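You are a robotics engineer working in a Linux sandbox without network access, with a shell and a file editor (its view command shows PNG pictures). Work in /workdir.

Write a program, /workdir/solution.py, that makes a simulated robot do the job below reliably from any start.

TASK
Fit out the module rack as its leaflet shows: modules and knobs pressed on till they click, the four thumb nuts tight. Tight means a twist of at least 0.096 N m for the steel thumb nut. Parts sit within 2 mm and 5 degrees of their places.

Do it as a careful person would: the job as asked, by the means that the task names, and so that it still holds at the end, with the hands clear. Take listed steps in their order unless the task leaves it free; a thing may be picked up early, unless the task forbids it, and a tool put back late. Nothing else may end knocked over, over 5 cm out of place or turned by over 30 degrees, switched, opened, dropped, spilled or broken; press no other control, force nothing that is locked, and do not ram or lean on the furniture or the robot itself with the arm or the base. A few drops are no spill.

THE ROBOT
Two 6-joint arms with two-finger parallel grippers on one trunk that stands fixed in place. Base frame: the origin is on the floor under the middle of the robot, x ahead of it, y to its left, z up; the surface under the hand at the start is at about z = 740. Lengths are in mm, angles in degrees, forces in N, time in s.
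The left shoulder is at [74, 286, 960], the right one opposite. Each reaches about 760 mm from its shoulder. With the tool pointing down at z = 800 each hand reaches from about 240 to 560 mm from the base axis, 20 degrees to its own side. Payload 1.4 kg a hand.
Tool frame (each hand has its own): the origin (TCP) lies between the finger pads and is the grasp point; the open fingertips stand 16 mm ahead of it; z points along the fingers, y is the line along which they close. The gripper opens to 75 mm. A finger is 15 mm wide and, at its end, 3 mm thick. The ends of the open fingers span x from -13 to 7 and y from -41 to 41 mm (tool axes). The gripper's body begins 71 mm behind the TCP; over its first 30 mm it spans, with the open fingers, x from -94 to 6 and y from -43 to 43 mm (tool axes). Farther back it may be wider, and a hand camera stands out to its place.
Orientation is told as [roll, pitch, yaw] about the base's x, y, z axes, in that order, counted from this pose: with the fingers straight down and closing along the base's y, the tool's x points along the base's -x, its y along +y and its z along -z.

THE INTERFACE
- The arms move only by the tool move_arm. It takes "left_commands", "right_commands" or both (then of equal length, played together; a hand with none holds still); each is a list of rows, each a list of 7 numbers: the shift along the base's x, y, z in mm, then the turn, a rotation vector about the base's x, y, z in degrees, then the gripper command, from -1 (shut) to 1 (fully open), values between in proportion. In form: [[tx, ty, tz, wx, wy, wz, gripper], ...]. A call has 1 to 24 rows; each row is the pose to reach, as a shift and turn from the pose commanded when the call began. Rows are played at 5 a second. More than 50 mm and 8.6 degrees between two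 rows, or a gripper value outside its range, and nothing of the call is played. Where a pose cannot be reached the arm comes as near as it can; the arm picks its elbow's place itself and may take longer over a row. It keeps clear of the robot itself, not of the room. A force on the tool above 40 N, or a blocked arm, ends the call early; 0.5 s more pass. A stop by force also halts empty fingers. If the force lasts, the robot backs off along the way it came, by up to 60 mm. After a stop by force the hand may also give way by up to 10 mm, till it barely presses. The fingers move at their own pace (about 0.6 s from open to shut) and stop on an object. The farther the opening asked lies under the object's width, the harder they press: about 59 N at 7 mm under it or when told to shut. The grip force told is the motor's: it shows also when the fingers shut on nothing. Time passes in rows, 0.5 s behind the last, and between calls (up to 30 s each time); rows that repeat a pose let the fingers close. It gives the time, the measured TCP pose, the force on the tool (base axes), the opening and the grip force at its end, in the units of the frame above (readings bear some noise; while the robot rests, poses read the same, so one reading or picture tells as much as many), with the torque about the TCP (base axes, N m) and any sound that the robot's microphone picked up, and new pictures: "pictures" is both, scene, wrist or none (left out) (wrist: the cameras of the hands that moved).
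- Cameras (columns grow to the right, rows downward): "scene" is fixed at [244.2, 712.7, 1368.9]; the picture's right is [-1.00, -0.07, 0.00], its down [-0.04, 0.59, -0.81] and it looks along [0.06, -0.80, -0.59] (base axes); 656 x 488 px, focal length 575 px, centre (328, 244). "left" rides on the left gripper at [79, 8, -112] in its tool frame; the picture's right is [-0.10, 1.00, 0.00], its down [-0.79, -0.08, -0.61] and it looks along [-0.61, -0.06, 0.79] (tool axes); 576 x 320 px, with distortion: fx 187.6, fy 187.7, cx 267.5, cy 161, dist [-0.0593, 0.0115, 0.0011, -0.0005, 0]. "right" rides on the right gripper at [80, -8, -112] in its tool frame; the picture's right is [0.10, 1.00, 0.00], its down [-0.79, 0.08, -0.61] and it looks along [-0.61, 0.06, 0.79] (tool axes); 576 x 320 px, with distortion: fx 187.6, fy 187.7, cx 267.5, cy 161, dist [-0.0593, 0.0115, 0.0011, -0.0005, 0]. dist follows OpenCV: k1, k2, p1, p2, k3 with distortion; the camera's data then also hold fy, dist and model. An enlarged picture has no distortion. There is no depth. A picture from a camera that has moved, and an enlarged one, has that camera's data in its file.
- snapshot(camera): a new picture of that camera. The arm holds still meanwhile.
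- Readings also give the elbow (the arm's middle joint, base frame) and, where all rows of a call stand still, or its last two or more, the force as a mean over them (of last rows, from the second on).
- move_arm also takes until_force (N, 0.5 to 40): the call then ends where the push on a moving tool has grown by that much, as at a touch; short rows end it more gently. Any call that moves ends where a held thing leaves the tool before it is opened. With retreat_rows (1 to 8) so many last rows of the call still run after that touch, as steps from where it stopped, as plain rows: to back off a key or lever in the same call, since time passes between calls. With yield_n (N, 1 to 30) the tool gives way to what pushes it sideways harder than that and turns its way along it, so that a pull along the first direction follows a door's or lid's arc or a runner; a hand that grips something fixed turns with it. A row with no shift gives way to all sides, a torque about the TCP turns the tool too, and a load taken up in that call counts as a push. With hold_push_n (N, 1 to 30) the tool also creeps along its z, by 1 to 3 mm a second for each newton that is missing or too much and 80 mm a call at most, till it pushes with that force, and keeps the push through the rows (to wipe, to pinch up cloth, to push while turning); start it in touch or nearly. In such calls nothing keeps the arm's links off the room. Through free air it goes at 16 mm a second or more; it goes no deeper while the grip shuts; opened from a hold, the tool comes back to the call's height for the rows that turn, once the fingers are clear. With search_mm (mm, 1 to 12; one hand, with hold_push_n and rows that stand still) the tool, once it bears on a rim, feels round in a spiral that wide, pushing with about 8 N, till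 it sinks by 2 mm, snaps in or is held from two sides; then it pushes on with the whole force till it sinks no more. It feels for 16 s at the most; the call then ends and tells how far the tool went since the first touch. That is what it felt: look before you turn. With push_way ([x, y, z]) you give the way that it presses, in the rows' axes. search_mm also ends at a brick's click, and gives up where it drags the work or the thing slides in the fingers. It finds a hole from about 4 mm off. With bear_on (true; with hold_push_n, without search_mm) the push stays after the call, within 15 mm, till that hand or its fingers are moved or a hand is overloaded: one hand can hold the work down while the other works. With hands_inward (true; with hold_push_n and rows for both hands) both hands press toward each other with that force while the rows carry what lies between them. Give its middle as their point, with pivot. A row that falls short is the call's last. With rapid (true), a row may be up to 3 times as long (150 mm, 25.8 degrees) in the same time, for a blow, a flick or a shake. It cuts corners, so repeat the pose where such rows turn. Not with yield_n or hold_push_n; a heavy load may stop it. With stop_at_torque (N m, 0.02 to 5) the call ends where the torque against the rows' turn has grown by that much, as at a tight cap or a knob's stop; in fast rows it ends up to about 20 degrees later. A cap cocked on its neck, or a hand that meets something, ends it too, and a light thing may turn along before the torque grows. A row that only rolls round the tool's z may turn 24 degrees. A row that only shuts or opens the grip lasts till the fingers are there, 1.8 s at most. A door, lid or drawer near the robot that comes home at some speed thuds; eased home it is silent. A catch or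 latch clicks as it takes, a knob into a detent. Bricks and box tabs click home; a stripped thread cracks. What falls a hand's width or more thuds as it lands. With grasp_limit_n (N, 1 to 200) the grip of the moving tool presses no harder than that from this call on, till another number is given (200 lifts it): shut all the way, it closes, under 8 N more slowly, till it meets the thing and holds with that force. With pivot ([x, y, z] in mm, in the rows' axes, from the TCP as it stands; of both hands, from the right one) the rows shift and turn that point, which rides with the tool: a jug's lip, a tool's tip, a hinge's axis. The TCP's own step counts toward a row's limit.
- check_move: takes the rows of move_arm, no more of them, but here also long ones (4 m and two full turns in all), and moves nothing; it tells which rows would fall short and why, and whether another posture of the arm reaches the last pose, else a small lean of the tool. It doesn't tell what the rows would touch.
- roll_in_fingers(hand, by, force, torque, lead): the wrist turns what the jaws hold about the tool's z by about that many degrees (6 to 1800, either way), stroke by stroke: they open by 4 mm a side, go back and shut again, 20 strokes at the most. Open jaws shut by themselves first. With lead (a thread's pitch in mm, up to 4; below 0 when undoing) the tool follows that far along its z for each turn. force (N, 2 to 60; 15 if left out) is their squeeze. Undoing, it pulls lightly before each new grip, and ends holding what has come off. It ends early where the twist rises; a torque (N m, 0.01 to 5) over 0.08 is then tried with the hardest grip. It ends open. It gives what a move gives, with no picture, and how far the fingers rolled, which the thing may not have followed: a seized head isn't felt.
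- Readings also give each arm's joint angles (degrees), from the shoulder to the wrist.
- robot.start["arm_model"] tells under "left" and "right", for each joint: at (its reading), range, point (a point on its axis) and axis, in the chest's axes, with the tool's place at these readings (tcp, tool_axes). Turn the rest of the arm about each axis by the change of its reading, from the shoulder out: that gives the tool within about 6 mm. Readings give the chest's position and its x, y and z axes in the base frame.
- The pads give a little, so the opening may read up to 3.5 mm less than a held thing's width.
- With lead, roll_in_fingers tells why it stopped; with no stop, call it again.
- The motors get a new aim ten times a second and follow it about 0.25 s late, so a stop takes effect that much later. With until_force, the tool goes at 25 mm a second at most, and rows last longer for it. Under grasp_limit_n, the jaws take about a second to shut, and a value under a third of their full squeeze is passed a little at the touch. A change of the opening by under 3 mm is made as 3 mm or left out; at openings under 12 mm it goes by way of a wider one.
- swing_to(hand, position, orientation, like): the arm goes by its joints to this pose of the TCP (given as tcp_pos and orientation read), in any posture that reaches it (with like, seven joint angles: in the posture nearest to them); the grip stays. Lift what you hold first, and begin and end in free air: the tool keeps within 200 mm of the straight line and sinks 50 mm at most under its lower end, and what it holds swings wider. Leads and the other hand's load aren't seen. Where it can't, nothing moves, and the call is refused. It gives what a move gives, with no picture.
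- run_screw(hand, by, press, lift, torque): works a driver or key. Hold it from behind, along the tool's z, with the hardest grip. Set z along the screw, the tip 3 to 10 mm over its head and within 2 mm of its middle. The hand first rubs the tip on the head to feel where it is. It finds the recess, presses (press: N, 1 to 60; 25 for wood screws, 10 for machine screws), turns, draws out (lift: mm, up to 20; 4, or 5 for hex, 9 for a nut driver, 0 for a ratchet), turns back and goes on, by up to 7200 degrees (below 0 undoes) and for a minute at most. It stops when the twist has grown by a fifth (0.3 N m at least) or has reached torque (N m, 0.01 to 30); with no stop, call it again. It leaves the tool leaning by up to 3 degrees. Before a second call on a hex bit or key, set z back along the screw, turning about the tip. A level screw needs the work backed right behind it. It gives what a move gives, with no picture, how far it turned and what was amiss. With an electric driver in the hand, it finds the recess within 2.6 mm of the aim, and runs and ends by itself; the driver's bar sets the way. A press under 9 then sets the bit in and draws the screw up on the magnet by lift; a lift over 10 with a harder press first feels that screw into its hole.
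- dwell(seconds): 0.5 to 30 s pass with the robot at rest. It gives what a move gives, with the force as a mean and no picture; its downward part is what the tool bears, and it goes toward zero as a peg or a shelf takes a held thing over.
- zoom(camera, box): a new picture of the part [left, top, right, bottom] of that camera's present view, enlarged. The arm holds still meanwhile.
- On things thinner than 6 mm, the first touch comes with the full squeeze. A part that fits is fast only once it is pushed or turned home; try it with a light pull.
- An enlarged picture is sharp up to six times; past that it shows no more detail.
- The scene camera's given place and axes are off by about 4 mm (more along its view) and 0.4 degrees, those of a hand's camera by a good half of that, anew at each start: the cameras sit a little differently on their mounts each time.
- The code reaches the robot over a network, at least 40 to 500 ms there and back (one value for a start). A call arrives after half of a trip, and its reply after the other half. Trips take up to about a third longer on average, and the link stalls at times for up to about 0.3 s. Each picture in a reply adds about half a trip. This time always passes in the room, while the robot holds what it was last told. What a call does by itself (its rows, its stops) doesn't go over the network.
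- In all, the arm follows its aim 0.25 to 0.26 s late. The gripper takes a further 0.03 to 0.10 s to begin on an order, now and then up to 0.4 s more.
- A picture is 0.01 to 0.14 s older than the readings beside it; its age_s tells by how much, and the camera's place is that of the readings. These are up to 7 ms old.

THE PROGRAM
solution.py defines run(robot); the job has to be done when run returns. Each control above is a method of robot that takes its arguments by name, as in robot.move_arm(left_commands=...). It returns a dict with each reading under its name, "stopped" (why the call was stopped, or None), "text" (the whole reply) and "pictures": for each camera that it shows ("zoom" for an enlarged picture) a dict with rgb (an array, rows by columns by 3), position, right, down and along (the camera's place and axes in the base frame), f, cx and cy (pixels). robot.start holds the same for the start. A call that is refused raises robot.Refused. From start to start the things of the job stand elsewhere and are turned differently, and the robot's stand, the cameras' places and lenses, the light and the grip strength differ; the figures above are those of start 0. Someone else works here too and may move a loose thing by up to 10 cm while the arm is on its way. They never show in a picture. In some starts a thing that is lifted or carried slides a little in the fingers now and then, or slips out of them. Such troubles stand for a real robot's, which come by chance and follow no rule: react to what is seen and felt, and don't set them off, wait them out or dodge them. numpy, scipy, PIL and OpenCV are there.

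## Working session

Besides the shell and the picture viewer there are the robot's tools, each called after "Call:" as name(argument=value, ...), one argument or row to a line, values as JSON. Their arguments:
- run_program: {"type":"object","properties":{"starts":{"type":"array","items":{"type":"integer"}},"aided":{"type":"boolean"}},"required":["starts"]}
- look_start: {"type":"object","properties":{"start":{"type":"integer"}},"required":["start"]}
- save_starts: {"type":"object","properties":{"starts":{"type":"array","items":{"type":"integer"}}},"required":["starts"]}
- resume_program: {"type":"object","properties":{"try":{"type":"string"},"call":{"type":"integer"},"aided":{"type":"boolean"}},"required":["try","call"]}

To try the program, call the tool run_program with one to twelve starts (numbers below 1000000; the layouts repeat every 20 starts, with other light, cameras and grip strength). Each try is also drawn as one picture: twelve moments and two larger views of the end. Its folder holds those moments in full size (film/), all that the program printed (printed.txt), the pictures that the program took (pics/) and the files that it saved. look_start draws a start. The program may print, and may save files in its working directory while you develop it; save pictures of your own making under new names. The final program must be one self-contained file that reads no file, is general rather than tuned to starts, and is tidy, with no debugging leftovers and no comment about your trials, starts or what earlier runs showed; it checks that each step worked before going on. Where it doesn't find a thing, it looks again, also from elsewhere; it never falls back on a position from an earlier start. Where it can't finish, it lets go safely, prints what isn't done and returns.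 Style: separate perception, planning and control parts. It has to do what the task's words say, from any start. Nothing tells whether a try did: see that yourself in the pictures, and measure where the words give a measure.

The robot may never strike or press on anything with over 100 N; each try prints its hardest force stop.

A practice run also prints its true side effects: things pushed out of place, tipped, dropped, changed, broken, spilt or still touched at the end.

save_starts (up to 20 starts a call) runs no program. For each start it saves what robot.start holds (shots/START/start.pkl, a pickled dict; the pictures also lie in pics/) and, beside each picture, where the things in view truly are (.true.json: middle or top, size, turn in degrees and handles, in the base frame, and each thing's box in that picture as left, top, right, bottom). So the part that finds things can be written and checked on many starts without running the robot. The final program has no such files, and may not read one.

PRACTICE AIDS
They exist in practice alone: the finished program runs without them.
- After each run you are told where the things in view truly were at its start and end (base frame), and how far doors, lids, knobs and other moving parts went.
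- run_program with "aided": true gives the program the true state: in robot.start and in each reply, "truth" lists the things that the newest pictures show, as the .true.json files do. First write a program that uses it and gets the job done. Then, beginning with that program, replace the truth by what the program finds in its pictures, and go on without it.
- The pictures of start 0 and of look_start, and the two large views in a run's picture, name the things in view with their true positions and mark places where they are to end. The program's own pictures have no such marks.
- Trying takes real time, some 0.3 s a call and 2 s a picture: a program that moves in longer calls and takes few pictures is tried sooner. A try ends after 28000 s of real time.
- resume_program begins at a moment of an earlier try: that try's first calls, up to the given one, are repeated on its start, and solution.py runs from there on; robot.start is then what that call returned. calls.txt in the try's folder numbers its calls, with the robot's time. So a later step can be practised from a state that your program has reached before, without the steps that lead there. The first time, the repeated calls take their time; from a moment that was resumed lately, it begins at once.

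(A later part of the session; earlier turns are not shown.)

```bash
cd /workdir; cat src/p8_scout.py src/p3_world.py
```

```text
# ======================================================================================================
# Control: looking for things
# ======================================================================================================

class Scout:
    """Leads the hands' cameras to where they find the things, and keeps the estimates fresh."""

    OVERLOOKS = [(370, 90, -15, 12), (400, 170, -40, 15), (330, 20, -35, 18), (420, 120, 15, 15)]     # x, y, yaw, tilt
    HINT, LIKELY, CERTAIN = 0.27, 0.42, 0.55        # shares of a thing's edges that have to be found

    def __init__(self, world, arms):
        self.world, self.arms, self.hand = world, arms, HANDS[0]
        self.album = []                 # survey pictures, taken since anything was last moved
        self.refuted = []               # places that looked like a part from afar, but not from close by

    def use(self, hand):
        """Clears the bench of the other arm."""
        for other, arm in self.arms.items():
            if other != hand:
                arm.park()
        self.hand = hand
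        return self.arms[hand]

    def observe(self, arm, picture):
        scores = self.world.observe(picture, arm.hand, arm.opening)
        for thing in scores:
            score = max(score for part, score in scores.items() if part is thing or (part.parent is thing and part.fitted))
            if picture.f > 1.2 * np.linalg.norm(self.world.middle(thing) - picture.eye):
                thing.doubts = thing.doubts + 1 if score < 0.7 * POOR_MATCH else 0
        return scores

    def look(self, arm, point, times):
        """Takes in an enlarged picture round a point; returns it, and how well the things in it matched."""
        local = carry(inverse(self.world.camera(arm.hand)), point)
        picture = arm.zoom(local[:2] / local[2], times)
        return picture, self.observe(arm, picture)

    def viewpoints(self, hand, centre, low, high, count=2500):
        terrain = terrain_of(self.world)
        return Viewpoints(self.world, terrain, hand, centre + low, centre + high + (terrain.unknown_base - BOARD_Z) * EZ, count)

    def best_viewpoint(self, centre, low, high, rate):
        """Of the poses with a camera in a box, the one that is rated best: its hand and pose."""
        options = [(0.0, None, None)]
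        for hand in HANDS:
            views = self.viewpoints(hand, centre, low, high)
            if len(views.poses):
                rating = rate(views) * views.nearness * (1.0 if hand == self.hand else 0.65)
                options.append((rating.max(), hand, views.poses[rating.argmax()]))
        return max(options, key=lambda option: option[0])[1:]

    def go_to_look(self, hand, T):
        arm = self.use(hand)
        arm.rise()
        arm.open_to(LOOKING_WIDTH)
        with contextlib.suppress(Setback):      # a look from where the arm got to will do
            arm.travel(T)
        return arm

    # ---- Tying the arms to the room

    def prepare(self, scene):
        world, fits = self.world, []
        for picture in self.overviews(scene):
            fits += filter(None, [find_rack(world, picture)])
            if fits and fits[-1].score > self.CERTAIN:
                break
        fit = max(fits, key=lambda fit: fit.score, default=None)
        if fit is None or fit.score < self.LIKELY:
            raise Setback("the rack is not to be seen")
        world.site = pose((*fit.T[:2, 3], BOARD_Z), rots(2, np.arctan2(fit.T[1, 0], fit.T[0, 0])))
        world.put(world.rack, world.site, spread((40, 40, 0.1), (0.05, 0.05, 8)))
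        for hand in HANDS:
            self.calibrate(hand, 4)
            world.site = world.pose(world.rack)
        world.anchor(world.board)

    def overviews(self, scene):
        """Pictures in which to look for the rack: that of the fixed camera first, then wide ones from the hands."""
        picture = Picture(scene, white_of([scene]))
        picture.hand = STAND, np.eye(4)
        yield picture
        for hand, (x, y, yaw, tilt) in itertools.product(HANDS, self.OVERLOOKS):
            side = SIDE[hand]
            yield self.go_to_look(hand, pose((x, y * side, 1010), tool_axes(yaw * side * DEG, tilt * DEG))).snapshot()

    def calibrate(self, hand, count):
        """Looks at the rack from so many postures, which ties this arm's readings to the room."""
        sighted = 0
        for _ in range(count + 5):
            sighted += self.sight_rack(self.go_to_look(hand, self.telling_view(hand)))
            if sighted == count:
                return
        raise Setback(f"the {hand} hand does not see the rack")

    def telling_view(self, hand):
        """Of some poses from which the whole rack is seen, the one in which the arm's errors are least known."""
        world, rack = self.world, self.world.pose(self.world.rack)
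        views = self.viewpoints(hand, rack[:3, 3], [-280, -300, 230], [120, 300, 350], 4000)
        corners = carry(rack, [(x, y, STUD_TOP) for x in (-70, 70) for y in (-98, 98)])
        usable = np.argsort(-np.minimum(views.worth(corners, WIDE_WINDOW).min(1), 0.25), kind="stable")[:25]
        rates = np.zeros((len(usable), 6, len(world.P)))
        for rate, q, T in zip(rates, views.joints[usable], views.poses[usable]):
            rate[:, world.arm_slot[hand]] = lever(rack[:3, 3] - T[:3, 3]) @ world.errors[hand].rate(q, 0.0)
        rates = (rates - world.rate(world.rack)) * np.repeat([1, 150], 3)[:, None]
        return views.poses[usable[((rates @ world.P) * rates).sum((1, 2)).argmax()]]

    def sight_rack(self, arm):
        """Finds the rack afresh in a wide picture; tells whether it was there."""
        world, wide = self.world, arm.snapshot()
        for near in (world.pose(world.rack), None):
            fit = find_rack(world, wide, near)
            if fit and fit.score > self.CERTAIN:
                break
        else:
            return False
        if np.linalg.norm((fit.T - world.pose(world.rack))[:2, 3]) > 90:
            world.loosen(world.rack, (150, 150, 0), (0, 0, 15))
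        world.seen_at(arm.hand, world.rack, inverse(wide.T) @ fit.T, 4 * fit.covariance + spread(1, 0.3))
        self.observe(arm, wide)
        if not world.board.found:
            guess = world.pose(world.rack) @ pose((-60, 0, 0))
            level = best_guesses(world.board.shape, [guess], world.solids(), [wide], 40, 1)[0]
            world.put(world.board, level, spread((5, 5, 0.1), (0.05, 0.05, 1)))
        self.look(arm, world.middle(world.rack), 2)
        return True

    def regain_bearings(self):
        """Allows for a rack that has moved and for arms that are not where they are thought to be."""
        self.world.loosen(self.world.rack, (30, 30, 0), (0, 0, 8))
        for hand in HANDS:
            self.world.doubt_arm(hand)
            self.calibrate(hand, 3)

    # ---- Searching

    def take_stock(self):
        """Finds all the parts, so that no hand runs into one; what is not plain from afar is looked at closely."""
        parts = self.world.parts
        for views in [(8, 12)] + [(0, 4)] * 6:
            self.search(parts, len(parts), views)
            for thing in parts:
                if thing.found and not thing.sure and thing.score < (0.8 if thing.kind == "nut" else 0.65):
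                    self.examine(thing)
            if all(thing.found for thing in parts):
                return

    def search(self, wanted, count, views):
        """Surveys the bench, least seen places first, till so many of the wanted things are found."""
        world, unread, tried = self.world, list(self.album), []
        for taken in itertools.count():
            for picture in self.album[-1:]:
                self.spot_modules(picture)
            done = taken == views[1]
            while unread and (done or all(module.found for module in world.modules.values())):
                self.spot_small_parts(unread.pop(), tried)
            if done or (taken >= views[0] and sum(thing.plain for thing in wanted) >= count):
                return
            picture = self.survey([thing for thing in wanted if not thing.plain])
            self.album.append(picture)
            unread.append(picture)

    def survey(self, missing):
        """Takes the picture that best shows the places where the missing things may still be."""
        world, terrain = self.world, terrain_of(self.world)
        x, y = (np.arange(low + 12, high - 5, 20) for low, high in SEARCH_AREA.T)
        places = carry(world.site, [(a, b, 0) for a in x for b in y])
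        places[:, 2] = world.floor(places) + 8
        places = places[terrain.at(places) < places[:, 2] + 12]
        odds = 1.0 + 5 * behind_rack(world, places)
        for thing in missing:
            if thing.last_place is not None:
                odds += 30 * np.exp(-(np.linalg.norm((places - thing.last_place)[:, :2], axis=1) / 110) ** 4)
        for picture in self.album:
            odds *= 1 - 0.97 * np.minimum(1.3 * terrain.shown(picture, places), 1)
        hand, T = self.best_viewpoint(world.site[:3, 3], [-280, -380, 190], [160, 380, 330],
                                      lambda views: views.worth(places, SURVEY_WINDOW) @ odds)
        if hand is None:
            raise Setback("no hand gets to a place from which to search")
        arm = self.go_to_look(hand, T)
        picture = arm.zoom(SURVEY_WINDOW.mean(0), 2)
        self.observe(arm, picture)
        return picture

    def spot_modules(self, picture):
        """A patch of a module's colour that does not show enough of it gets a look of its own."""
        world = self.world
        for module in world.modules.values():
            place = None if module.found else module_spot(world, picture, module.colour)
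            if place is None or self.is_refuted(place, 20) or self.accept(Verdict(world, [module], place, [picture], 35), self.LIKELY):
                continue
            closer = self.view_of(place, 70, 2, [])
            again = module_spot(world, closer, module.colour) if closer else None
            if again is None or not self.accept(Verdict(world, [module], again, [closer], 40, []), self.LIKELY):
                self.refuted.append(place)

    def spot_small_parts(self, picture, tried):
        world = self.world
        for _, place, colours in sorted(small_spots(world, picture), key=lambda spot: -spot[0] - 5 * bool(spot[2]))[:14]:
            things = [knob for knob in world.knobs if knob.colour in colours]
            things = things or [min(world.nuts, key=lambda nut: nut.score + nut.sure)]
            things = [thing for thing in things if not thing.sure]
            if things and not self.is_refuted(place, 10) and sum(np.linalg.norm(place - spot) < 9 for spot in tried) < 3:
                tried.append(place)
                verdict = Verdict(world, things, place, self.album, 8)
                if verdict.score and verdict.merit > verdict.thing.score:
                    self.accept(verdict, self.HINT if colours else self.LIKELY)

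    def is_refuted(self, place, within):
        return any(np.linalg.norm((place - spot)[:2]) < within for spot in self.refuted)

    def accept(self, verdict, least):
        """Takes a thing to lie as the verdict says, if it matches well enough and nothing else lies there."""
        world = self.world
        if verdict.score <= least:
            return False
        thing, middle = verdict.thing, carry(verdict.fit.T, verdict.thing.shape.middle)
        rivals = [other for other in world.parts
                  if other.loose and other is not thing and np.linalg.norm(world.middle(other) - middle) < 12]
        if any(other.sure or other.score > verdict.merit - 0.05 for other in rivals):
            return False
        for other in rivals:
            world.forget(other)
        world.put(thing, verdict.fit.T, verdict.fit.covariance + spread((1.2, 1.2, 0), (0, 0, 0.5)))
        thing.score = verdict.merit
        return True

    def view_of(self, place, radius, times, earlier):
        """A close picture of a place, from another side than the earlier ones; None if no camera gets there."""
        def rate(views):
            rays = unit(views.eyes - place)
            rating = views.worth(place + level_shifts(radius, radius), CLOSE_WINDOW).mean(1) ** 2
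            rating *= 1 - 0.9 * np.maximum(rays[:, 2] - 0.7, 0)
            for picture in earlier:
                rating *= np.minimum(np.linalg.norm(rays - unit(picture.eye - place), axis=1), 1.0)
            return rating / np.linalg.norm(views.eyes - place, axis=1)

        hand, T = self.best_viewpoint(place, [-230, -230, 150], [200, 230, 270], rate)
        return self.look(self.go_to_look(hand, T), place, times)[0] if hand else None

    def examine(self, thing):
        """Looks closely at where a thing is thought to lie, from more sides till it is clear what lies there and how."""
        world, place, pictures = self.world, self.world.middle(thing), []
        rivals = [other for other in world.knobs if other.colour == thing.colour and not other.sure and thing.round]
        was_there, hints = thing.plain, [world.pose(thing)]
        world.forget(thing)
        for count in range(1, 5):
            picture = self.view_of(place, 6, 4, pictures) if thing.round else self.view_of(place, 45, 2, pictures)
            if picture is None:
                break
            pictures.append(picture)
            verdict = Verdict(world, rivals or [thing], place, pictures, 12 if thing.round else 25, hints)
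            clear = verdict.lead > (0.1, 0.07, 0.055, 0.03 * thing.round)[count - 1]
            if clear and self.accept(verdict, self.CERTAIN - (0.015 if thing.kind == "nut" else 0.04) * (count - 1)):
                verdict.thing.sure = True
                return
            if verdict.score < 0.15 + 0.07 * count and count > was_there:
                break
            hints += [verdict.fit.T] if verdict.score else []
        self.refuted.append(place)
        if was_there:
            self.album = [picture for picture in self.album if not picture.holds(picture.project(place)[0])]

    def locate(self, things):
        """One of these things, once it is known where and how it lies, and where the modules are."""
        world, modules = self.world, list(self.world.modules.values())
        for _ in range(6):
            for thing in world.parts:
                if thing.loose and thing.doubts > 1:
                    self.examine(thing)
            if not all(module.found for module in modules):
                self.search(modules, len(modules), (0, 6))
            if not any(thing.plain for thing in things):
                self.search(things, 1, (0, 3 if len(self.album) > 9 else 10))
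            found = [thing for thing in things if thing.found]
            if not found:
                break
            thing = max(found, key=lambda thing: (not thing.loose, thing.sure, thing.plain, world.middle(thing)[1]))
            if thing.sure:
                return thing
            self.examine(thing)
< truncated lines 284-325 >
...s and the things truly are
# ======================================================================================================

POOR_MATCH = 0.3        # with fewer of its edges found, a thing is not where it is thought to be


def spread(shift, turn, about=np.zeros(3)):
    """The covariance of a twist from deviations in mm and degrees, the turn being about a given point."""
    M = lever(-np.asarray(about, float))
    return M @ np.diag(np.r_[np.broadcast_to(shift, 3), np.broadcast_to(turn, 3) * DEG] ** 2) @ M.T


def both_axes(R):
    return np.kron(np.eye(2), R)


class Thing:
    """A rigid thing. Its pose is kept relative to its parent: another thing, a hand's name, or None for the room."""

    def __init__(self, kind, colour, shape):
        self.kind, self.colour, self.shape = kind, colour, shape
        self.parent, self.local = None, None
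        self.slot = None                # its place in the covariance
        self.sure = False               # whether it has been looked at closely where it lies
        self.score = 0.0                # how well it matched when it was found
        self.doubts = 0                 # in how many pictures on end it has not matched
        self.last_place = None
        self.fitted = False             # whether it has clicked home, or has been turned tight
        self.fallen = False             # whether it has slipped out of the fingers and lies as it fell
        self.misses = []                # tool poses with which it could not be picked up or pushed home

    @property
    def found(self):
        return self.local is not None

    @property
    def plain(self):
        """Whether it has been found beyond doubt; shadows and print may pass for a nut."""
        return self.found and (self.sure or self.kind != "nut" or self.score > 0.73)

    @property
    def loose(self):
        return self.found and self.parent is None

    @property
    def round(self):
        return self.kind in RADIUS

    def __str__(self):
        noun = {"large": "large knob", "small": "small knob", "nut": "thumb nut"}.get(self.kind, self.kind)
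        return f"{self.colour} {noun}" if self.colour else noun


class ArmErrors:
    """How a hand's true pose departs from what its motors read."""

    OFFSET, STAND, FLEX, PLAY, SLACK, MOUNT = (slice(k, k + 6) for k in range(0, 36, 6))
    COUNT = 36
    PRIOR = np.r_[np.array([2, 1, 1, 3, 3, 3]) * DEG, 7, 7, 7, np.full(3, 1.5 * DEG),
                  np.array([0, 0.04, 0.06, 0.25, 0.4, 0]) * DEG, np.array([0.1, 0.05, 0.05, 0.1, 0.1, 0.1]) * DEG,
                  np.full(3, 0.6), np.full(3, 0.15 * DEG), np.full(3, 3.0), np.full(3, 0.25 * DEG)]
    STAND_CENTRE = np.array([400.0, 0.0, 850.0])
    MASSES = np.array([1.2, 1.0, 0.5, 0.4, 0.7])

    def __init__(self, hand):
        self.hand = hand
        self.values = np.zeros(self.COUNT)
        self.values[self.FLEX] = np.array([0, 0.05, 0.1, 0.55, 0.8, 0]) * DEG
        self.values[self.PLAY] = -np.array([0.18, 0.05, 0.05, 0.05, 0.05, 0.05]) * DEG

    def weight_torques(self, q):
        points, axes, T = joint_frames(self.hand, q)
        lumps = np.vstack([(points[1:4] + points[2:5]) / 2, points[4], carry(T, [-40, 0, -90])])
        torques = np.einsum("jlc,jc->jl", np.cross(lumps - points[:, None], -EZ), axes) * self.MASSES * 9.81e-3
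        return np.triu(torques, -1).sum(1)

    def bend(self, q, sense):
        return self.values[self.OFFSET] + self.values[self.FLEX] * self.weight_torques(q) + self.values[self.PLAY] * sense

    def stand(self):
        return nudged(pose(self.STAND_CENTRE), self.values[self.STAND]) @ pose(-self.STAND_CENTRE)

    def tool(self, q, sense):
        """The true pose of the tool when the motors read q and last turned in the given senses."""
        return nudged(self.stand() @ forward(self.hand, q + self.bend(q, sense)), self.values[self.SLACK])

    def rate(self, q, sense):
        """The twist of the tool for a change in each of the values."""
        J = both_axes(self.stand()[:3, :3]) @ jacobian(self.hand, q + self.bend(q, sense))
        return np.hstack([J, lever(self.tool(q, sense)[:3, 3] - self.STAND_CENTRE), J * self.weight_torques(q),
                          J * sense, np.eye(6), np.zeros((6, 6))])

    def rough_joints(self, T):
        """The readings at which the tool has these true poses, to within a degree; for stacks of poses."""
        return joints_for(self.hand, inverse(self.stand()) @ T) - self.values[self.OFFSET]

    def joints(self, T, sense=0.0):
        """The readings at which the tool has this true pose; NaN out of reach."""
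        true = joints_for(self.hand, inverse(self.stand()) @ nudged(T, -self.values[self.SLACK]))
        return true - self.bend(true - self.values[self.OFFSET], sense)


class World:
    """One Kalman filter over the errors of both arms and the poses of all things, fed by edges in pictures."""

    def __init__(self, mounts):
        self.mounts, self.rng = mounts, np.random.default_rng(0)
        self.site = None                # the pose in which the rack stands when the work begins
        self.errors = {hand: ArmErrors(hand) for hand in HANDS}
        self.arm_slot = {hand: slice(k * ArmErrors.COUNT, (k + 1) * ArmErrors.COUNT) for k, hand in enumerate(HANDS)}
        self.joints, self.sense = {}, {hand: np.zeros(6) for hand in HANDS}
        self.rack, self.board = Thing("rack", None, rack_shape()), Thing("board", None, board_shape())
        self.modules = {colour: Thing("module", colour, module_shape(colour)) for colour in COLOURS}
        self.knobs = [Thing(size, colour, knob_shape(size, colour)) for size in SHAFT_X for colour in COLOURS]
        self.nuts = [Thing("nut", None, nut_shape()) for _ in COLOURS]
        self.parts = [*self.modules.values(), *self.nuts, *self.knobs]
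        self.things = [self.rack, self.board, *self.parts]
        for k, thing in enumerate(self.things):
            thing.slot = slice(2 * ArmErrors.COUNT + 6 * k, 2 * ArmErrors.COUNT + 6 * k + 6)
        self.P = np.diag(np.r_[ArmErrors.PRIOR, ArmErrors.PRIOR, np.zeros(6 * len(self.things))] ** 2)

    def pose(self, item):
        """The true pose of a thing or of a hand's tool."""
        if item is None:
            return np.eye(4)
        if item in HANDS:
            return self.errors[item].tool(self.joints[item], self.sense[item])
        return self.pose(item.parent) @ item.local

    def middle(self, thing):
        return carry(self.pose(thing), thing.shape.middle)

    def held(self, hand):
        return next((thing for thing in self.parts if thing.parent == hand), None)

    def camera(self, hand):
        return self.pose(hand) @ self.mount(hand)

    def mount(self, hand):
        return nudged(self.mounts[hand], self.errors[hand].values[ArmErrors.MOUNT])

    def solids(self, but=()):
        return [(thing.shape, self.pose(thing)) for thing in self.things if thing.found and thing not in but]

    def rate(self, item):
        """The twist of a thing or a tool, in the room's axes, for a change in each of the filter's values."""
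        rate = np.zeros((6, len(self.P)))
        if item in HANDS:
            rate[:, self.arm_slot[item]] = self.errors[item].rate(self.joints[item], self.sense[item])
        elif item is not None:
            R = self.pose(item.parent)[:3, :3]
            rate = lever(R @ item.local[:3, 3]) @ self.rate(item.parent)
            rate[:, item.slot] = both_axes(R)
        return rate

    def relative_rate(self, thing, base):
        return self.rate(thing) - lever((self.pose(thing) - self.pose(base))[:3, 3]) @ self.rate(base)

    def camera_rate(self, hand):
        R = self.pose(hand)[:3, :3]
        rate = lever(R @ self.mount(hand)[:3, 3]) @ self.rate(hand)
        rate[:, self.arm_slot[hand]][:, ArmErrors.MOUNT] = both_axes(R)
        return rate

    def put(self, thing, local, covariance, parent=None):
        """Starts the estimate of a thing afresh."""
        thing.parent, thing.local, thing.doubts = parent, local, 0
        self.P[thing.slot, :] = self.P[:, thing.slot] = 0
        self.P[thing.slot, thing.slot] = covariance

    def hand_over(self, thing, parent):
        """Keeps a thing's pose relative to another parent from now on."""
        T, base = self.pose(thing), self.pose(parent)
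        change = np.eye(len(self.P))
        change[thing.slot] = both_axes(base[:3, :3].T) @ self.relative_rate(thing, parent)
        self.P = change @ self.P @ change.T
        thing.parent, thing.local = parent, inverse(base) @ T

    def forget(self, thing):
        thing.last_place = self.middle(thing) if thing.plain else thing.last_place
        self.put(thing, None, 0.0)
        thing.sure, thing.fitted, thing.score = False, False, 0.0

    def loosen(self, thing, shift, turn):
        """Allows for a move of a thing, of so many mm and degrees along and about the room's axes."""
        T, axes = self.pose(thing), both_axes(self.pose(thing.parent)[:3, :3])
        self.P[thing.slot, thing.slot] += axes.T @ spread(shift, turn, T[:3, :3] @ thing.shape.middle) @ axes

    def doubt_arm(self, hand):
        self.P[self.arm_slot[hand], self.arm_slot[hand]] += np.diag((ArmErrors.PRIOR / 3) ** 2)

    def felt(self, thing, base, gap):
        """Takes in that a thing touched another when it was thought to be gap above it."""
        row = self.relative_rate(thing, base)[2]
        gain = self.P @ row / (row @ self.P @ row + 0.35 ** 2)
        self.apply(-gain * gap)
        self.P -= np.outer(gain, row @ self.P)

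    def anchor(self, thing):
        """Takes a thing's pose as exact, so that the frame of all estimates stops drifting."""
        shared = self.P[:, thing.slot]
        self.P = self.P - shared @ np.linalg.solve(shared[thing.slot], shared.T)

    def floor(self, point):
        """The height of the table, the board or the seated modules' panels under a point."""
        on_board, on_rack = (carry(inverse(self.pose(base)), point) for base in (self.board, self.rack))
        over_board = (np.abs(on_board[..., :2]) < BOARD_HALF).all(-1)
        over_rack = (np.abs(on_rack[..., :2]) < RACK_HALF).all(-1) & (on_rack[..., 2] > SEAT_Z + PANEL_Z)
        return np.select([over_rack, over_board], [BOARD_Z + SEAT_Z + PANEL_Z, BOARD_Z], TABLE_Z)

    def arm_moved(self, hand, q):
        """Notes a new reading. What the error model misses at one posture is forgotten on the way to the next."""
        step = q - self.joints.get(hand, q)
        self.joints[hand] = q
        play = np.maximum(-self.errors[hand].values[ArmErrors.PLAY], 0.05 * DEG)
        self.sense[hand] = np.clip(self.sense[hand] + step / play, -1, 1)
        kept = np.exp(-np.linalg.norm(step) / (40 * DEG))
        rows = np.arange(len(self.P))[self.arm_slot[hand]][ArmErrors.SLACK]
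        self.errors[hand].values[ArmErrors.SLACK] *= kept
        self.P[rows, :] *= kept
        self.P[:, rows] *= kept
        self.P[rows, rows] += (1 - kept ** 2) * ArmErrors.PRIOR[ArmErrors.SLACK] ** 2

    def apply(self, step):
        for hand in HANDS:
            self.errors[hand].values = self.errors[hand].values + step[self.arm_slot[hand]]
        for thing in self.things:
            if thing.found:
                thing.local = nudged(thing.local, step[thing.slot])

    def state(self):
        return [errors.values for errors in self.errors.values()], [thing.local for thing in self.things]

    def restore(self, state):
        for errors, values in zip(self.errors.values(), state[0]):
            errors.values = values
        for thing, local in zip(self.things, state[1]):
            thing.local = local

    def seen_at(self, hand, thing, seen, covariance):
        """Takes in that a thing was seen at this pose in the axes of a hand's camera."""
        total = np.zeros(len(self.P))
        for _ in range(4):
            T, camera = self.pose(thing), self.camera(hand)
            G = self.rate(thing) - lever(T[:3, 3] - camera[:3, 3]) @ self.camera_rate(hand)
            gain = self.P @ G.T @ np.linalg.inv(G @ self.P @ G.T + covariance)
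            step = gain @ (twist_to(T, camera @ seen) + G @ total) - total
            self.apply(step)
            total += step
        self.P -= gain @ G @ self.P

    def observe(self, picture, hand, opening):
        """Refines all estimates by a picture of a hand's camera. Returns how well each thing in view matched."""
        things, before = [thing for thing in self.things if thing.found], self.state()
        gripper = hand_shape(opening)
        P, scores = self.fit_edges(picture, hand, gripper, things, things)
        sound = [thing for thing in things if scores.get(thing, 1) > POOR_MATCH]
        if len(sound) < len(things):
            self.restore(before)
            P = self.fit_edges(picture, hand, gripper, things, sound)[0]
        self.P = (P + P.T) / 2
        picture.T, picture.hand = self.camera(hand), (gripper, self.pose(hand))
        return scores

    def fit_edges(self, picture, hand, gripper, things, trusted):
        items, shapes = things + [hand], [thing.shape for thing in things] + [gripper]
        wanted = [k for k, item in enumerate(items) if item in trusted or item == hand]
        total, identity = np.zeros(len(self.P)), np.eye(len(self.P))

        def poses():
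            picture.T = self.camera(hand)
            return [self.pose(item) for item in items]

        for first in (True, False):
            now, camera_rate = poses(), self.camera_rate(hand)
            edges = Edges(picture, list(zip(shapes, now)), wanted)
            G = np.array([self.rate(item) - lever(T[:3, 3] - picture.eye) @ camera_rate for item, T in zip(items, now)])
            for k in np.flatnonzero([shape.radius < 30 for shape in shapes]):
                ray = unit(now[k][:3, 3] - picture.eye)         # the size of a small thing tells too little of its range
                G[k, :3] -= np.outer(ray, ray @ G[k, :3])
            rows = np.einsum("ni,nij->nj", edges.compare(now, 1.0)[2], G[edges.owner])
            doubt = np.sqrt(np.maximum(((rows @ self.P) * rows).sum(1), 0))
            reach = np.clip(3 * doubt + 3, 3, 16 if first else 4)
            edges.search(reach)
            noise = edges.noise()
            for share in np.linspace(1, 0, 12 if first else 3):
                sigma = 0.9 * (reach / 2) ** share
                miss, weight, _ = edges.compare(poses(), sigma)
                weight = weight / (noise * sigma / 0.9) ** 2
                gain = np.linalg.solve(identity + self.P @ (rows.T @ (rows * weight[:, None])), identity)
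                step = gain @ (self.P @ (rows.T @ (weight * miss)) - total)
                self.apply(step)
                total += step
        weight = edges.compare(poses(), 1.0)[1]
        matched, due = (np.bincount(edges.owner, w, len(items)) for w in (weight * edges.trust, edges.trust))
        return gain @ self.P, {thing: matched[k] / due[k] for k, thing in enumerate(things) if due[k] >= 8}
```

```bash
cd /workdir; sed -n 280,321p src/p8_scout.py; cat src/p4_find.py
```

```text
            thing = max(found, key=lambda thing: (not thing.loose, thing.sure, thing.plain, world.middle(thing)[1]))
            if thing.sure:
                return thing
            self.examine(thing)
        self.album, self.refuted = [], []
        raise Setback(f"the {things[0]} is not to be seen")

    # ---- Keeping track

    def note_fall(self, thing):
        """A thing has slipped out; it has to be searched for, and a module may have knocked its neighbours."""
        world = self.world
        world.forget(thing)
        self.album, self.refuted, thing.fallen = [], [], True
        for other in world.parts if thing.kind == "module" else ():
            if other.loose and np.linalg.norm((world.middle(other) - thing.last_place)[:2]) < 200:
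                world.loosen(other, (2, 2, 0), (0, 0, 2))
                other.sure, other.doubts = False, 0 if other.round else 2

    def confirm(self, arm, thing, times):
        """Refines the place of a loose thing from over it, and makes sure that it and the modules have not moved."""
        world = self.world
        world.loosen(thing, (0.7, 0.7, 0), (0, 0, 0.7))
        picture, scores = self.look(arm, world.middle(thing), times)
        if scores.get(thing, 1.0) < POOR_MATCH and not terrain_of(world, [thing]).hides(picture.eye[None], world.middle(thing))[0]:
            thing.sure = False
            raise Setback(f"the {thing} is not as it was last seen")
        if any(module.loose and module.doubts > 1 for module in world.modules.values()):
            raise Setback("a module is not where it was last seen")

    def track(self, arm, thing, point, times):
        """Refines the pose of a held thing, which may have slid, and of what is to be seen round a point."""
        world = self.world
        world.loosen(thing, (0.1, 0.1, 0.7), 0.4)
        picture, scores = self.look(arm, point, times)
        if scores.get(thing, 0.0) < self.CERTAIN:
            fit = find_held(world, thing, picture)
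            if fit and fit.score > max(scores.get(thing, 0.0) + 0.08, self.LIKELY):
                world.put(thing, inverse(arm.pose) @ fit.T, spread(0.3, 0.7), arm.hand)
                world.loosen(thing, (0.3, 0.3, 2), 1)
                scores = self.observe(arm, picture)
        return scores


# ======================================================================================================
# Perception: finding and recognising things
# ======================================================================================================

class Cues:
    """Maps of how well each pixel of a picture suits an edge in each of eight directions, and each material."""

    def __init__(self, picture):
        self.picture, image = picture, picture.image
        gx, gy = (cv2.Sobel(image, cv2.CV_32F, *order, scale=0.25) for order in ((1, 0), (0, 1)))
        xx, xy, yy = (gx * gx).sum(2), (gx * gy).sum(2), (gy * gy).sum(2)
        steps = np.sqrt(np.abs(np.dstack([c * c * xx + 2 * c * s * xy + s * s * yy for c, s in
                                          ((np.cos(a), np.sin(a)) for a in np.arange(8) * np.pi / 8)])))
        along = (steps / (steps.max(2, keepdims=True) + 1e-6)) ** 4
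        self.edge = cv2.GaussianBlur(along * edge_contrast(steps, image.mean(2, keepdims=True)), (0, 0), 0.7)
        self.odds = 0.1 + 0.9 * material_odds(image)

    def votes(self, shape, T, others, shifts):
        """The support for a shape at each of some shifts from a pose, and the most that it could have."""
        picture = self.picture
        edges = Edges(picture, [(shape, T), picture.hand, *others], [0], pitch=4)
        pixels = picture.project(edges.points([T]) + shifts[:, None])[0]
        heading = np.round(np.arctan2(edges.normal[:, 1], edges.normal[:, 0]) * 8 / np.pi).astype(int) % 8
        support = picture.holds(pixels) * edges.trust
        for side, cue, channel in ((0, self.edge, heading), (-2, self.odds, edges.before), (2, self.odds, edges.after)):
            spot = np.clip(np.round(pixels + side * edges.normal).astype(int), 0, picture.size - 1)
            support = support * cue[spot[..., 1], spot[..., 0], channel]
        return support.sum(1), edges.trust.sum()


def best_guesses(shape, poses, others, pictures, span, count):
    """Slides a shape from each of some poses over the level; returns the poses that the pictures support best."""
    grain = np.clip(shape.radius / 18, 0.9, 4.5)
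    middles = np.array([carry(T, shape.middle) for T in poses])
    extent = np.linalg.norm(middles - middles.mean(0), axis=1).max() + shape.radius + 1.4 * span
    parts = [picture.around(middles.mean(0), extent, grain) for picture in pictures]
    cues, shifts, guesses = [Cues(part) for part in parts if part], level_shifts(span, 1.3 * grain), []
    for T in poses if cues else []:
        support, due = (sum(column) for column in zip(*(cue.votes(shape, T, others, shifts) for cue in cues)))
        guesses.append((support.max() / (due + 15), shifted(T, shifts[support.argmax()])))
    return [T for _, T in sorted(guesses, key=lambda guess: -guess[0])[:count]]


class Fit:
    """A shape's pose, refined from a guess by its edges in some pictures, and how well these match."""

    CAMERA_SLOP = 0.8       # how far the pictures may disagree about a place

    def __init__(self, shape, guess, prior, others, pictures):
        self.shape, self.T = shape, guess
        stiffness = np.eye(6 + 3 * len(pictures)) / self.CAMERA_SLOP ** 2
        stiffness[:6, :6] = np.linalg.inv(prior)
        offsets, slop = np.zeros((len(pictures), 3)), np.clip(shape.radius / 7, 2.5, 10)
        for reach_mm in (slop, slop / 2.5):
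            middle, views = carry(self.T, shape.middle), []
            for k, picture in enumerate(pictures):
                part = picture.around(middle, shape.radius + reach_mm, max(0.25, reach_mm / 8))
                if part:
                    reach = max(3, reach_mm * part.f / np.linalg.norm(middle - part.eye))
                    edges = Edges(part, [(shape, shifted(self.T, offsets[k])), part.hand, *others], [0], pitch=6)
                    views += [(k, edges.search(reach), reach, edges.noise())] if len(edges.pixels) else []
            for share in np.linspace(1, 0, 5):
                H, pull = stiffness, stiffness @ np.r_[twist_to(self.T, guess), -offsets.ravel()]
                for k, edges, reach, noise in views:
                    sigma = 0.9 * (reach / 2) ** share
                    miss, weight, rate = edges.compare([shifted(self.T, offsets[k])], sigma)
                    weight = weight / (noise * sigma / 0.9) ** 2
                    rate = np.hstack([rate, np.kron(np.arange(len(pictures)) == k, rate[:, :3])])
                    H, pull = H + rate.T @ (rate * weight[:, None]), pull + rate.T @ (weight * miss)
                step = np.linalg.solve(H, pull)
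                self.T, offsets = nudged(self.T, step[:6]), offsets + step[6:].reshape(-1, 3)
        self.covariance = np.linalg.inv(H)[:6, :6]
        matched = sum(edges.compare([shifted(self.T, offsets[k])], 0.9)[1] @ edges.trust for k, edges, _, _ in views)
        self.score = matched / (8 + sum(edges.trust.sum() for _, edges, _, _ in views))


def find_rack(world, picture, near=None):
    """The best fit of the rack, near a pose or anywhere, in a picture whose camera may be several degrees off."""
    shape = Shape().add(world.rack.shape, np.zeros(3))
    for module in world.modules.values():
        if module.parent is world.rack:
            shape.add(module.shape, module.local[:3, 3])
    shape.done()
    if near is None:
        poses = [pose((x, y, BOARD_Z), rots(2, yaw * DEG)) for x in range(360, 700, 90) for y in range(-225, 230, 90)
                 for yaw in range(-18, 19, 6)]
    else:
        poses = [near @ pose(shift, rots(2, yaw * DEG)) for shift in level_shifts(40, 40)[::2] for yaw in (-5, 0, 5)]
    fits = [Fit(shape, T, spread(20, 5), [], [picture])
            for T in best_guesses(shape, poses, [], [picture], 45 if near is None else 25, 6)]
    return max(fits, key=lambda fit: fit.score, default=None)


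def find_held(world, thing, picture):
    """The best fit of a thing that may have slid, hopped or swung between the fingers."""
    tool, T, others = world.pose(thing.parent), world.pose(thing), world.solids([thing])
    pads = carry(tool, GRIP_POINT)
    slides = [*np.outer((0, 2, 4, 6, 9, 12), -EZ), *(tool[:3, :3] @ (x, 0, z) for x in (-4, 0, 4) for z in (0, -3, -6, -9))]
    poses = [pose(pads + slide, rot(swing * DEG * tool[:3, 1])) @ shifted(T, -pads)
             for slide in slides for swing in (0, -5, 5, -12, 12, -22, 22)]
    fits = [Fit(thing.shape, guess, spread((1, 1, 2), 2, guess[:3, :3] @ thing.shape.middle), others, [picture])
            for guess in best_guesses(thing.shape, poses, others, [picture], 1, 6)]
    return max(fits, key=lambda fit: fit.score - 0.2 * np.linalg.norm(twist_to(T, fit.T)[3:]), default=None)


LYING_MODULE = 88 * DEG
SEARCH_AREA = np.array([[-262.0, -355.0], [160.0, 358.0]])        # where parts can lie, in the frame of the site


def resting(shape, R, middle, floor):
    """The pose of a shape that is turned by R and rests on a level, with its middle over a point."""
    return pose((*(middle - R @ shape.middle)[:2], floor - (shape.skin @ R[2]).min()), R)


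def likely_poses(world, thing, place):
    """The poses in which a thing may rest at a place, by kind of rest, each kind with its spread."""
    floors = np.unique(world.floor(place + level_shifts(17, 17)))

    def poses(turns, yaws):
        return [resting(thing.shape, rots(2, yaw) @ R, place, floor) for floor in levels for R in turns
                for yaw in np.linspace(0, 2 * np.pi, yaws, endpoint=False)]

    if thing.kind == "module":
        levels = [BOARD_Z]
        return [(poses([np.eye(3)], 36), spread((8, 8, 0.3), (0.3, 0.3, 8))),
                (poses(rots(0, [LYING_MODULE, -LYING_MODULE]), 36), spread((8, 8, 1.5), (2, 2, 8), 30 * EZ))]
    levels, flat = floors, spread((3, 3, 0.3), (0.5, 0.5, 15))
    kinds = [(poses([np.eye(3)], 1), flat), (poses([rots(0, np.pi)], 1), flat), (poses([rots(0, np.pi / 2)], 16), flat)]
    if len(floors) > 1:
        levels = [TABLE_Z]
        kinds.append((poses(rots(0, np.array([35, 145]) * DEG), 4), spread((3, 3, 1.5), 8)))
    return kinds


class Cover:
    """How much of a module's colour round a place a pose of the module accounts for, in some pictures."""

    def __init__(self, module, place, others, pictures):
        self.shape, self.colour, self.views = module.shape, MATERIAL[module.colour], []
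        for part in filter(None, (picture.around(place, 90, 1.5) for picture in pictures)):
            odds = cv2.blur(material_odds(part.image)[..., self.colour], (4, 4))[2::4, 2::4].ravel()
            rays = part.rays(np.stack(np.meshgrid(*(np.arange(2, n, 4) - 0.5 for n in part.size)), -1)).reshape(-1, 3)
            known, _, _, material = cast(part.eye, rays, [part.hand, *others])
            self.views.append((part.eye, rays, known, np.interp(odds, (0, 0.3, 0.5, 1), (-1, 0, 0, 1)) * (material != self.colour)))
        self.total = sum(np.maximum(gain, 0).sum() for *_, gain in self.views)

    def __call__(self, T):
        share = 0.0
        for eye, rays, known, gain in self.views:
            distance, _, _, material = cast(eye, rays, [(self.shape, T)])
            share += gain[(material == self.colour) & (distance < known + 5)].sum() / self.total
        return share

    def guesses(self, rng, count):
        """Random poses on the line of sight to the colour; most lean little."""
        eye, rays, _, gain = self.views[0]
        ray, lean = np.maximum(gain, 1e-6) @ rays, rng.uniform(0, 30 * DEG, count) * rng.normal(size=(2, count))
        turns = rots(2, rng.uniform(-np.pi, np.pi, count)) @ rots(1, lean[0]) @ rots(0, rng.integers(0, 4, count) * np.pi / 2 + lean[1])
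        middles = eye + np.outer((BOARD_Z + rng.uniform(25, 100, count) - eye[2]) / ray[2], ray)
        return poses_of(middles - turns @ self.shape.middle, turns)

    def improved(self, T, rng, steps):
        """Keeps those of ever smaller random changes that cover more."""
        best, middle, ray = self(T), pose(self.shape.middle), unit(carry(T, self.shape.middle) - self.views[0][0])
        for scale in np.geomspace(1.4, 0.35, steps):
            twist = scale * np.r_[rng.normal(0, 5, 3) + rng.normal(0, 8) * ray, rng.normal(0, 7 * DEG, 3)]
            changed = nudged(T @ middle, twist) @ inverse(middle)
            best, T = max((best, T), (self(changed), changed), key=lambda rated: rated[0])
        return T


def leaning_fits(world, module, place, others, pictures, hints):
    """Fits of a module that has fallen and may lean on anything: first by its colour, then by its edges."""
    cover, rng, shape, body = Cover(module, place, others, pictures), world.rng, module.shape, pose((0, 0, 29))
    if cover.total < 25:
        return []
    guesses = sorted((cover.improved(T, rng, 150) for T in sorted(cover.guesses(rng, 1500), key=cover)[-20:]), key=cover)
    flips = [body @ pose(R=rots(2, a * np.pi) @ rots(0, b * np.pi / 2)) @ inverse(body) for a in range(2) for b in range(4)]
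    least = cover(guesses[-1]) - 0.2
    guesses = [*hints, *(cover.improved(T @ flip, rng, 80) for T in guesses[-8:] for flip in flips)]
    for _ in range(3):
        fits = [Fit(shape, T, spread(10, 10, T[:3, :3] @ shape.middle), others, pictures) for T in guesses]
        fits = sorted((fit for fit in fits if cover(fit.T) > least), key=lambda fit: -fit.score)[:8]
        guesses = [fit.T for fit in fits]
    return fits


def best_views(pictures, place, others, count):
    """The pictures that show a place best, from directions as different as there are."""
    rated = []
    for picture in pictures:
        pixel, depth = picture.project(place)
        ray = place - picture.eye
        hidden = cast(picture.eye, unit(ray + level_shifts(5, 5)), [picture.hand, (STAND, np.eye(4)), *others])[0] < np.linalg.norm(ray) - 25
        if depth > 0 and picture.holds(pixel, 10) and hidden.mean() < 0.5:
            rated.append([min(picture.f / depth, 2.5) * (1 - hidden.mean()), picture, ray])
    chosen = []
    while rated and len(chosen) < count:
        _, picture, ray = rated.pop(int(np.argmax([entry[0] for entry in rated])))
        chosen.append(picture)
        for entry in rated:
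            entry[0] *= min(1.0, 0.4 + angle_between(ray, entry[2]))
    return chosen


def same_rest(thing, A, B):
    """Whether two poses of a thing are about the same; a round thing may be spun about its axis."""
    turn = np.linalg.norm(twist_to(A, B)[3:]) if thing.kind == "module" else angle_between(A[:3, 2], B[:3, 2])
    return turn < 25 * DEG and np.linalg.norm(carry(A, thing.shape.middle) - carry(B, thing.shape.middle)) < 12


def supported(world, shape, T):
    """Whether a thing in this pose rests on the level that lies under its middle."""
    return np.abs(world.floor(carry(T, shape.middle) + level_shifts(5, 5)) - carry(T, shape.skin)[:, 2].min()).min() < 5


class Verdict:
    """Which of some things lies at a place, and how: the best fit, and its lead over any other answer.

    Given a list of hints, that is of earlier poses, a module may also lean or lie on other things.
    """

    def __init__(self, world, things, place, pictures, span, hints=None):
        others, fits = world.solids(but=things), []
        self.views = best_views(pictures, place, others, 3)
        for thing in things if self.views else []:
            for poses, prior in likely_poses(world, thing, place):
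                guesses = best_guesses(thing.shape, poses, others, self.views, span, min(4, len(poses)))
                fits += [(Fit(thing.shape, T, prior, others, self.views), thing) for T in guesses]
        fits = [(fit, thing) for fit, thing in fits if supported(world, fit.shape, fit.T)]
        flat = max((fit.score for fit, _ in fits), default=0.0)
        if hints is not None and not things[0].round and flat < 0.7:
            fits += [(fit, things[0]) for fit in leaning_fits(world, things[0], place, others, self.views, hints) if fit.score > flat + 0.08]
        fits.sort(key=lambda entry: -entry[0].score)
        self.score = self.lead = 0.0
        if fits:
            self.fit, self.thing = fits[0]
            rivals = [fit.score for fit, thing in fits if thing is not self.thing or not same_rest(thing, fit.T, self.fit.T)]
            self.score = self.fit.score
            self.lead = self.score - max(rivals, default=0.0)
        self.merit = self.score + min(self.lead, 0.15)


def unexplained(world, picture, materials=MATERIALS):
    """For each pixel: the point that it shows a little over the floor, and whether nothing known of these materials is in the way."""
    step = 3
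    pixels = np.stack(np.meshgrid(*(np.arange(1, n + 2, step) for n in picture.size)), -1)
    solids = [(world.board.shape, world.pose(world.board)), picture.hand, (STAND, np.eye(4)), *world.solids([world.board])]
    _, owner, _, material = cast(picture.eye, picture.rays(pixels.reshape(-1, 2)), solids)
    taken = ((owner > 0) & np.isin(material, [MATERIAL[name] for name in materials])) | ((owner == 0) & (material == MATERIAL["any"]))
    taken = cv2.dilate(np.kron(taken.reshape(pixels.shape[:2]), np.ones((step, step), np.uint8)), np.ones((5, 5), np.uint8))
    width, height = picture.size
    points = picture.on_level(np.stack(np.meshgrid(np.arange(width), np.arange(height)), -1), BOARD_Z + 5)
    on_site = carry(inverse(world.site), points)[..., :2]
    return points, (taken[:height, :width] == 0) & ((on_site > SEARCH_AREA[0]) & (on_site < SEARCH_AREA[1])).all(-1)


def pixel_areas(points):
    return np.linalg.norm(np.cross(np.gradient(points, axis=0), np.gradient(points, axis=1)), axis=2)


def module_spot(world, picture, colour):
    """The middle of the largest patch of a colour, if that is too large for a knob."""
    points, free = unexplained(world, picture, (colour, "brown", "dark"))
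    patch = free & (material_odds(cv2.blur(picture.image, (3, 3)))[..., MATERIAL[colour]] > 0.6)
    count, labels = cv2.connectedComponents(patch.astype(np.uint8))
    areas = np.bincount(labels.ravel(), (pixel_areas(points) * patch).ravel(), count)
    if areas.max() < 1500:
        return None
    ray = picture.rays(np.argwhere(labels == areas.argmax()).mean(0)[::-1])
    to_level = (BOARD_Z + 30 - picture.eye[2]) / min(ray[2], -1e-3)
    return picture.eye + ray * min(to_level, cast(picture.eye, ray[None], world.solids())[0][0] - 20)


def outline_strengths(image, free, grain):
    """How strong the edges round each pixel are in their weakest direction, and in their strongest."""
    gx, gy = (cv2.Sobel(np.log(image + 12), cv2.CV_32F, *order, scale=0.125) * free[..., None] for order in ((1, 0), (0, 1)))
    steepness = np.sqrt((gx * gx + gy * gy).sum(2)) + 1e-6
    weight = np.clip(steepness - 0.02, 0, 0.08) / steepness ** 2 * 1000 / grain
    xx, xy, yy = (cv2.GaussianBlur(((a * b).sum(2) * weight).astype(np.float32), (0, 0), 8 / grain)
                  for a, b in ((gx, gx), (gx, gy), (gy, gy)))
    half_gap = np.hypot((xx - yy) / 2, xy)
    return (xx + yy) / 2 - half_gap, (xx + yy) / 2 + half_gap


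def small_spots(world, picture):
    """Small patches that stand out from the floor round them: strength, place, and the colours that they have."""
    points, free = unexplained(world, picture)
    if not free.any():
        return []
    areas = pixel_areas(points)
    grain = np.sqrt(np.median(areas[free]))
    image = cv2.GaussianBlur(picture.image, (0, 0), 0.8)
    floor = cv2.medianBlur(np.clip(image, 0, 255).astype(np.uint8), 2 * int(np.clip(22 / grain, 8, 45)) + 1)
    odd = np.minimum(np.abs(np.log((image + 10) / (floor + 10.0))).max(2), 0.5) * free
    odd = cv2.GaussianBlur(odd.astype(np.float32), (0, 0), 4.5 / grain)
    peaks = (odd >= cv2.dilate(odd, np.ones((2 * int(9 / grain) + 1,) * 2, np.uint8))) & (odd > 0.09) & free
    (weakest, strongest), odds, spots = outline_strengths(image, free, grain), material_odds(image), []
    ring = 21 * rots(2, np.arange(0, 360, 15) * DEG)[:, :, 0]
    for peak in map(tuple, np.argwhere(peaks & (weakest > 7))):
        around = np.abs(points - points[peak]).max(2) < 14
        near, surround = free & around, np.sort(picture.at(picture.project(points[peak] + ring)[0][None], odd)[0])[-4]
        colours = [colour for colour in COLOURS if areas[near] @ (odds[near, MATERIAL[colour]] > 0.55) > 12]
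        strength = weakest[peak] ** 2 / strongest[peak] * (odd[peak] - 0.7 * surround) * (near.sum() / around.sum()) ** 4
        if strength > (0.15 if colours else 0.5):
            spots.append((strength, picture.on_level(peak[::-1], world.floor(points[peak]) + 7), colours))
    return spots
```

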